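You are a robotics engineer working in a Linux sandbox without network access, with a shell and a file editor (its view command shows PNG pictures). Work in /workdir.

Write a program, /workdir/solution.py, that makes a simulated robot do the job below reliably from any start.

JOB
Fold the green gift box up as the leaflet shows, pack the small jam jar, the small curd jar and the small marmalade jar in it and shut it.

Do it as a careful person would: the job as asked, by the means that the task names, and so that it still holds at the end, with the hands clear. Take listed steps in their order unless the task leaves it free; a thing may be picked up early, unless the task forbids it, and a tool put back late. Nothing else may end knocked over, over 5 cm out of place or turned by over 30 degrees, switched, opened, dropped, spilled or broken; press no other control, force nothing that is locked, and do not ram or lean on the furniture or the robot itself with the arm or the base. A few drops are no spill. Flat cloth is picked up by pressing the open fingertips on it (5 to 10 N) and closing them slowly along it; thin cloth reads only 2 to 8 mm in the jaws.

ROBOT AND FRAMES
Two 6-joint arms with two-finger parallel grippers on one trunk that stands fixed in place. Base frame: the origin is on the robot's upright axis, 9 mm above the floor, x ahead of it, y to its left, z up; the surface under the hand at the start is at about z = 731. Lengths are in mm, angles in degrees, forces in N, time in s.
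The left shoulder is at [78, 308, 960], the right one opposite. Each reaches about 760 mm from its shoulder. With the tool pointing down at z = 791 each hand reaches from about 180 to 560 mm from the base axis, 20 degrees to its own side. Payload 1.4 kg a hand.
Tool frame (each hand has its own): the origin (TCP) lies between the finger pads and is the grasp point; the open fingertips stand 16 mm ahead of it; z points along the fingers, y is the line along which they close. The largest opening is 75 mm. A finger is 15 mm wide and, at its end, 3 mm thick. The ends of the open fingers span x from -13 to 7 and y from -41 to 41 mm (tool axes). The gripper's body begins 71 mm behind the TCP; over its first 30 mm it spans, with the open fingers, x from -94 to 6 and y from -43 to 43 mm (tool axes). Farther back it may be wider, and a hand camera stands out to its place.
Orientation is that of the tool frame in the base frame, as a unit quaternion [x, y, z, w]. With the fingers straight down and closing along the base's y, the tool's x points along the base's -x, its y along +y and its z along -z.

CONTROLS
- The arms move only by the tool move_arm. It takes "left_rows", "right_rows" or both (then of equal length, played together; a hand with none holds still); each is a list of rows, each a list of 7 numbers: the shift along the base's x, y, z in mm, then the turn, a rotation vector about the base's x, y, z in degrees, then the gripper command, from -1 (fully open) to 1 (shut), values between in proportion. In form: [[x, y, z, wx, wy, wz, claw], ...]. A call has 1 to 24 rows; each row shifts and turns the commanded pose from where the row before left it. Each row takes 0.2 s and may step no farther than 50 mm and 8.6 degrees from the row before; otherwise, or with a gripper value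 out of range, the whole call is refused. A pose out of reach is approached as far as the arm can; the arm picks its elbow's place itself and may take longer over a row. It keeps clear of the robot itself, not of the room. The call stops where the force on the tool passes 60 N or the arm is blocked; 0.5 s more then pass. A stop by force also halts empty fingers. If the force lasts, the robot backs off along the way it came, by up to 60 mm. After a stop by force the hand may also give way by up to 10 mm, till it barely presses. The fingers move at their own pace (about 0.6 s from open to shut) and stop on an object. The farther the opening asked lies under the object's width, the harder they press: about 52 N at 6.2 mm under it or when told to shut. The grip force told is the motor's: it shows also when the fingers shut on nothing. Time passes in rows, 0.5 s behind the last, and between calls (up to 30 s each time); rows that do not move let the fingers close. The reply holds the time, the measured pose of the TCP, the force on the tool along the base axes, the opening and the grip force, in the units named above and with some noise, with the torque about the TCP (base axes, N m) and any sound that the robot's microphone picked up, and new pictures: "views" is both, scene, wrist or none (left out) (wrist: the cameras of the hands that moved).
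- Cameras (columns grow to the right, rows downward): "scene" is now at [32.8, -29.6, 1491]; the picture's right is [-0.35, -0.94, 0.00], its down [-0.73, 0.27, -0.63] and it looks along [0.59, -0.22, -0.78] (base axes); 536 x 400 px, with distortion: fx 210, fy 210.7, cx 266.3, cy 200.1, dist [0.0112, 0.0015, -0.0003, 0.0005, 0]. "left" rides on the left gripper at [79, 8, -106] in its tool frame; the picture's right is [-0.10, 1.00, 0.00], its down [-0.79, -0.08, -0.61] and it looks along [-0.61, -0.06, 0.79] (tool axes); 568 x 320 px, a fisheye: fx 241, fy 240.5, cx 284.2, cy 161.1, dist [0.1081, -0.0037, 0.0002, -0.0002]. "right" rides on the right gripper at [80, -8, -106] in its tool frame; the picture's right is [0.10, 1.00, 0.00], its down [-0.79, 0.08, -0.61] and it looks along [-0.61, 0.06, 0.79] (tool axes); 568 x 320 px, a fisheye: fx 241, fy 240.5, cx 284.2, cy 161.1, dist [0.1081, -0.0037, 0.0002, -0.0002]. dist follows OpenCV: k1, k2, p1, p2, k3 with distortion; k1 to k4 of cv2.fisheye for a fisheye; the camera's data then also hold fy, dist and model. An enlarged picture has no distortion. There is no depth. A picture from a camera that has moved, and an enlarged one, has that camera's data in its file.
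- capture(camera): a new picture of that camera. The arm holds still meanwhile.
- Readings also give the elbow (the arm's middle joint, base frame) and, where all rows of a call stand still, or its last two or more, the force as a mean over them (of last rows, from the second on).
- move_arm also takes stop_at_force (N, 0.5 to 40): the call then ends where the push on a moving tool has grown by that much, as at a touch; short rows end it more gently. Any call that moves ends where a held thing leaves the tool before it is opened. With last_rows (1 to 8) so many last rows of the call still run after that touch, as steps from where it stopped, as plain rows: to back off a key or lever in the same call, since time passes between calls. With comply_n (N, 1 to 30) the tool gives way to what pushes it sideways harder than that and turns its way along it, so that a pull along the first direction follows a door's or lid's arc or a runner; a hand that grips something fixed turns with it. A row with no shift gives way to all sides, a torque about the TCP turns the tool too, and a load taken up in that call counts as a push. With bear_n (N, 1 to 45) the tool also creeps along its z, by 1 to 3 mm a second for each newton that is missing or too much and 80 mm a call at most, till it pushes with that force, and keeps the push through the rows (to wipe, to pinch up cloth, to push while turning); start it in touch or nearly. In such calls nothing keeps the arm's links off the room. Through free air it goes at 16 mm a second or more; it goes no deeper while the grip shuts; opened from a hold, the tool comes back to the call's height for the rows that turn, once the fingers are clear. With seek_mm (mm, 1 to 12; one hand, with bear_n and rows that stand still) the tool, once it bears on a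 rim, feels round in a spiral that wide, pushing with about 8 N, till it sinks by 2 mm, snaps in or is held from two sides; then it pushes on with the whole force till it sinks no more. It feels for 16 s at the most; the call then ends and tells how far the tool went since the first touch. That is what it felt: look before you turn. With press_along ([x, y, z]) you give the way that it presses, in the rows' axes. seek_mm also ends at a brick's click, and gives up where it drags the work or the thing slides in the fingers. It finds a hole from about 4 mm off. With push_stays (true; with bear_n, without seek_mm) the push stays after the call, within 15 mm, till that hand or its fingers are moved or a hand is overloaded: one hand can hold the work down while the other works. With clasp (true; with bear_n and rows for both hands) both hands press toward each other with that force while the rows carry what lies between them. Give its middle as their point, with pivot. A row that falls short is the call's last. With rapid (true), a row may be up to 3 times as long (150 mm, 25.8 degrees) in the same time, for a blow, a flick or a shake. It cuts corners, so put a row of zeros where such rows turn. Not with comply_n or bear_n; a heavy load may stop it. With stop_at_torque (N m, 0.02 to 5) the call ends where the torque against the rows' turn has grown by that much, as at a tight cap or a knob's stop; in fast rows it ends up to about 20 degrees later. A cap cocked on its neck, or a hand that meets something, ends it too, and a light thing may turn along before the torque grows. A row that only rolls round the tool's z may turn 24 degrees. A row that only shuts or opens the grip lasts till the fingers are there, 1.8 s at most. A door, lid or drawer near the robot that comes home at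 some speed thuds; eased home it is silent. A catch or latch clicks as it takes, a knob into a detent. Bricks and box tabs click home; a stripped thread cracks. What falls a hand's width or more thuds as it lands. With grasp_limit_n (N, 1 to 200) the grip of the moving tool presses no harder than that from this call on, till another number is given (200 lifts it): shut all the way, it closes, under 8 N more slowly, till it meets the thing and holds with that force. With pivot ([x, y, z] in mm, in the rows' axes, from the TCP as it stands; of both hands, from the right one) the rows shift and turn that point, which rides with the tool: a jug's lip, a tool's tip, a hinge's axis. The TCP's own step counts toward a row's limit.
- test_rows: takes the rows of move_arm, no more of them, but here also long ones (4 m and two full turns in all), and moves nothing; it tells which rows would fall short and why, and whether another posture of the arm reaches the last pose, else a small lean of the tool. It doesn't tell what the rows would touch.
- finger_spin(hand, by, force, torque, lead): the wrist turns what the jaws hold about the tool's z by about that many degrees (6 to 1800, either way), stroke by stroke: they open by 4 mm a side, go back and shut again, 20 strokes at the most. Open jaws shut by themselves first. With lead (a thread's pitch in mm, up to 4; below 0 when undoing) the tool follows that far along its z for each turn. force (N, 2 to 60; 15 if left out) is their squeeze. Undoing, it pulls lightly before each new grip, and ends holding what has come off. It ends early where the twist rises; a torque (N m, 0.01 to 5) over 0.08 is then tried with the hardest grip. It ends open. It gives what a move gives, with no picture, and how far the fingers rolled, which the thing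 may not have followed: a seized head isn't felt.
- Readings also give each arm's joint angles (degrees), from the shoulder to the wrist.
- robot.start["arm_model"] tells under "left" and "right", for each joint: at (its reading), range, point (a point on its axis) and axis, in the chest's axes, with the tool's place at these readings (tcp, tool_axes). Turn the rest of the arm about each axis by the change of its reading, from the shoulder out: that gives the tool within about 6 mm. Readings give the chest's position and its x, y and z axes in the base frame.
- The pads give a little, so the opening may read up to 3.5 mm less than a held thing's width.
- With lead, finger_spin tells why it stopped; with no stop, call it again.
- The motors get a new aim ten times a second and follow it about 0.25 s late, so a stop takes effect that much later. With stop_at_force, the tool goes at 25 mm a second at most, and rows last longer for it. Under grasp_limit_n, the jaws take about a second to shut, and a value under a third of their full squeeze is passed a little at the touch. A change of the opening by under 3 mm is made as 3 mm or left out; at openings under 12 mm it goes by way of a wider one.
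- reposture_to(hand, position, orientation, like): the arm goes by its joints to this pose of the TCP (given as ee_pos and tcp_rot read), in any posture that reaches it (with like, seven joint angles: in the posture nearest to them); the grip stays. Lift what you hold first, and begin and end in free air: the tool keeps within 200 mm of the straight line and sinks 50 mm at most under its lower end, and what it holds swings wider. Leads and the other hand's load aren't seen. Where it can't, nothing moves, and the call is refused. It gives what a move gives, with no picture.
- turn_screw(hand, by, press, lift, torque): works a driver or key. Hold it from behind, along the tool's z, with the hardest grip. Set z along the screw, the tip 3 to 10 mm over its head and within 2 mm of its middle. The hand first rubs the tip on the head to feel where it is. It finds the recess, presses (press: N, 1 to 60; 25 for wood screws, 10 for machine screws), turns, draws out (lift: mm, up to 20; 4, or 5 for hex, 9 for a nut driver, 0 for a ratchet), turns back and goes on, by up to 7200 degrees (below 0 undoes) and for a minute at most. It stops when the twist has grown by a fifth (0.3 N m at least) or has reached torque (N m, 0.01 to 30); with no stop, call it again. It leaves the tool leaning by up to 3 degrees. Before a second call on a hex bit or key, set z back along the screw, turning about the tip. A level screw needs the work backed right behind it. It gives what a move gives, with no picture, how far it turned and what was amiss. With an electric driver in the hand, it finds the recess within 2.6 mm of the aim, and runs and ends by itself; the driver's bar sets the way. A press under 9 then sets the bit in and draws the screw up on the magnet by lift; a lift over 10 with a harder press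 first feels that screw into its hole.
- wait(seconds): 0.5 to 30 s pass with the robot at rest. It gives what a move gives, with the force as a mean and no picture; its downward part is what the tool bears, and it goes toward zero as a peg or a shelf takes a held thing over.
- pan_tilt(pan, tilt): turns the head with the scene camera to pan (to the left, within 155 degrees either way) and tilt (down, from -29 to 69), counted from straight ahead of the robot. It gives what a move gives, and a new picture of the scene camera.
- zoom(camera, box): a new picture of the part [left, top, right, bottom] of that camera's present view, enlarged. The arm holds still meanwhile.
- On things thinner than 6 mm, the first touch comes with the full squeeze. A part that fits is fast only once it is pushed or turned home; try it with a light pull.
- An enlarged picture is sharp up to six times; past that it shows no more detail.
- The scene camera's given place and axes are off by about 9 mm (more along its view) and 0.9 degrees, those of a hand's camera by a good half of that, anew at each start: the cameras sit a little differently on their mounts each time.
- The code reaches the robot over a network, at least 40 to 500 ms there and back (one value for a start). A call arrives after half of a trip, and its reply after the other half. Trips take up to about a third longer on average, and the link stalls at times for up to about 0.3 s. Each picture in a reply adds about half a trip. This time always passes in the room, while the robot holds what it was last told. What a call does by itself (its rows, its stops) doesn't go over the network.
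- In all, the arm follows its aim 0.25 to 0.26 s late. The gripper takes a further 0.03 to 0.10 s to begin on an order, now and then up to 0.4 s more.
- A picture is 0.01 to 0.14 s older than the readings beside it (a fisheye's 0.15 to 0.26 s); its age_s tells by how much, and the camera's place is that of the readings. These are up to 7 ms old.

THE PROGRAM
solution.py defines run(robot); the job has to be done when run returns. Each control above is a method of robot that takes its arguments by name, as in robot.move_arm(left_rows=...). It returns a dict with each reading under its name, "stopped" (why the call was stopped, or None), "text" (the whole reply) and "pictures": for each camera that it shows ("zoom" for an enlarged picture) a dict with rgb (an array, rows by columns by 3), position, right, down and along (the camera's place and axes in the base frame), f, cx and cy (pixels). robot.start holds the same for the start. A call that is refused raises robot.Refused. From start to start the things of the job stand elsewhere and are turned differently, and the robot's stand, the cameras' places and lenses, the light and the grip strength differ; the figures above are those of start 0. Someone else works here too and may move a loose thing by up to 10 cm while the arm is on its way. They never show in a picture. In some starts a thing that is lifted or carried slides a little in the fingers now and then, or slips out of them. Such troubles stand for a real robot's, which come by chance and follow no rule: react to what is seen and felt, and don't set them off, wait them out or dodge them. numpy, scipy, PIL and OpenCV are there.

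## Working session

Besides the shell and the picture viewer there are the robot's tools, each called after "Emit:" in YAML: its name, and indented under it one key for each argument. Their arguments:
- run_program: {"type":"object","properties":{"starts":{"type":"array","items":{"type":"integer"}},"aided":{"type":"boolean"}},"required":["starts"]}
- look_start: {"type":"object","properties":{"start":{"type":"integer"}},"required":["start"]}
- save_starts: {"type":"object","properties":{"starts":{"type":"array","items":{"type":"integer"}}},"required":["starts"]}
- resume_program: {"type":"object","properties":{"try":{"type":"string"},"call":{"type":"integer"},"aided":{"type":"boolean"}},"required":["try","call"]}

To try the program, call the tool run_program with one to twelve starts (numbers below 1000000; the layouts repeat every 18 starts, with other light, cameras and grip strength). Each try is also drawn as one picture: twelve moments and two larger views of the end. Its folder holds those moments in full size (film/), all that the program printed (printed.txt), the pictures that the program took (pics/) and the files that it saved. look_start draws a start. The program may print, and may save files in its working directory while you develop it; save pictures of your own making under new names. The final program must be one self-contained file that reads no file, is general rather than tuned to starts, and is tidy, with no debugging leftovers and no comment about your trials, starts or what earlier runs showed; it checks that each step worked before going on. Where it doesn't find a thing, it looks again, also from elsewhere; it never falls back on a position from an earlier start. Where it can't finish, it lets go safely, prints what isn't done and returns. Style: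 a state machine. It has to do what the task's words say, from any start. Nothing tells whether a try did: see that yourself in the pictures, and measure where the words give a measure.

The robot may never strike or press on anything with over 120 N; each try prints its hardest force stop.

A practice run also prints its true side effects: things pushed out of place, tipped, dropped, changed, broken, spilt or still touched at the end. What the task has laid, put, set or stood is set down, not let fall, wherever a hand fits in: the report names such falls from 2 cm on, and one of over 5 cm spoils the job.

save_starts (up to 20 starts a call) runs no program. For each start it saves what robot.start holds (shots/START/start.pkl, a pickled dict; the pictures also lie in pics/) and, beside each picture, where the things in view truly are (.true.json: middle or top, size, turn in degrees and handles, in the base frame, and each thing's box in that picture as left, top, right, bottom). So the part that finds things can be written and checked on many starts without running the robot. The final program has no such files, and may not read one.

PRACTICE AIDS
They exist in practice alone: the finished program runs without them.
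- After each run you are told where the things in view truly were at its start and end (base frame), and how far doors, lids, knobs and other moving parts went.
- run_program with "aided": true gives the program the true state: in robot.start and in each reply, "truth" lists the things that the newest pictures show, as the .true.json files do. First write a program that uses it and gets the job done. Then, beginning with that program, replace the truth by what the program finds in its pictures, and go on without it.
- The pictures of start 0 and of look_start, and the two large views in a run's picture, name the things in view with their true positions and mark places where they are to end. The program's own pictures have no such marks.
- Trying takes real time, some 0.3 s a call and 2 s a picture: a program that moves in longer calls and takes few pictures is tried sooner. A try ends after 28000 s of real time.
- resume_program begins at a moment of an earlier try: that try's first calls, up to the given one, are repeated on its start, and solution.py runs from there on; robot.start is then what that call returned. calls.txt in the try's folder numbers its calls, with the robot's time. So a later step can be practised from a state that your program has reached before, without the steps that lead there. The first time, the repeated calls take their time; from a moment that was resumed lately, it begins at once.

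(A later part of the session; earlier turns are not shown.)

View /tmp/m1.png

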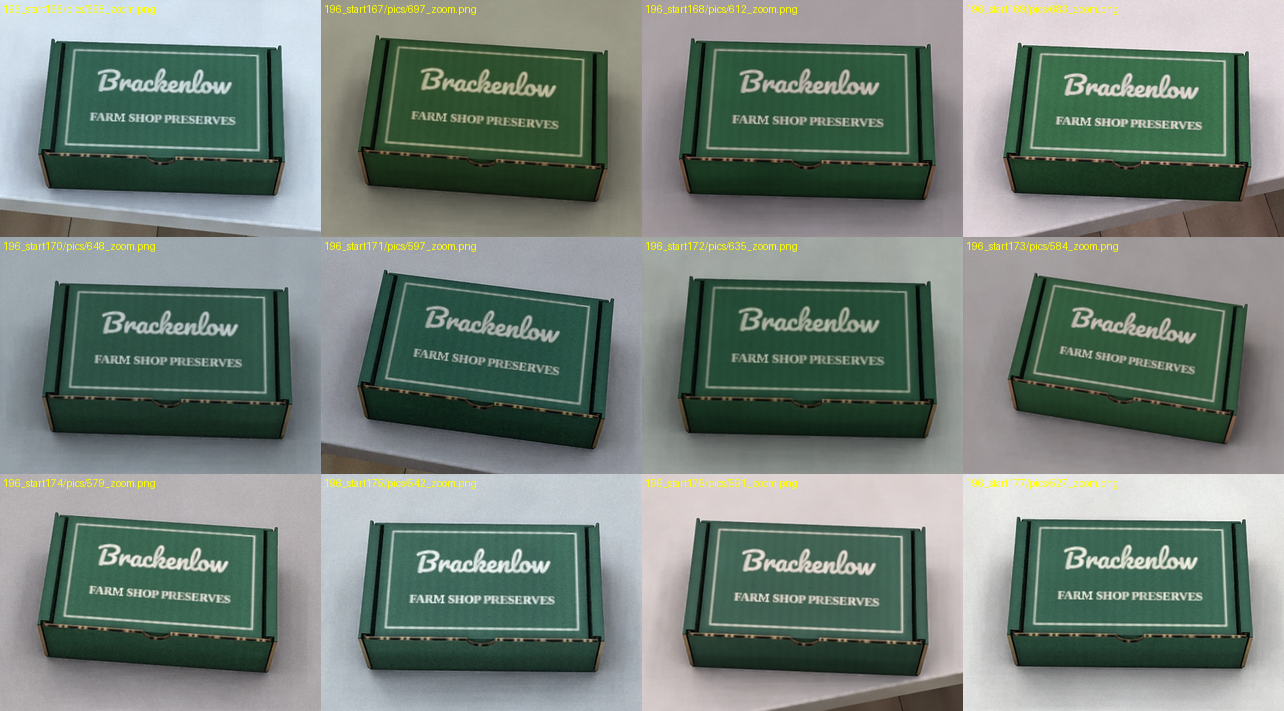

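View /tmp/m2.png

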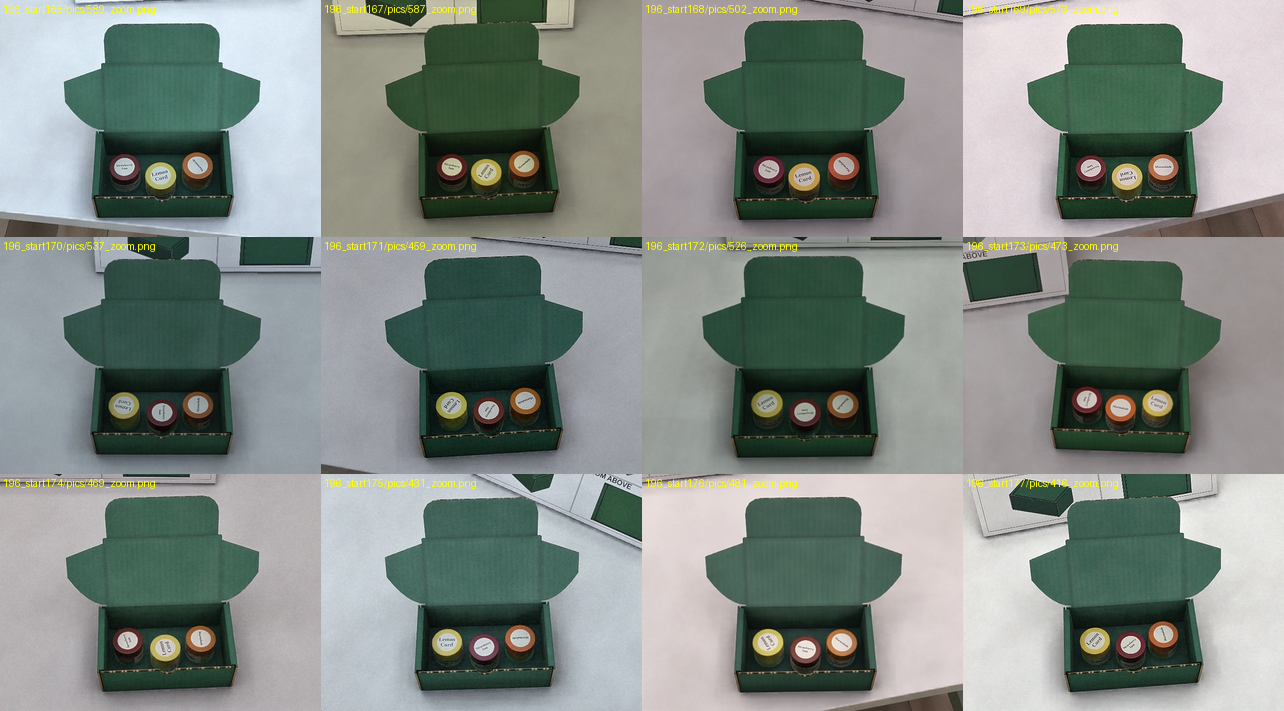

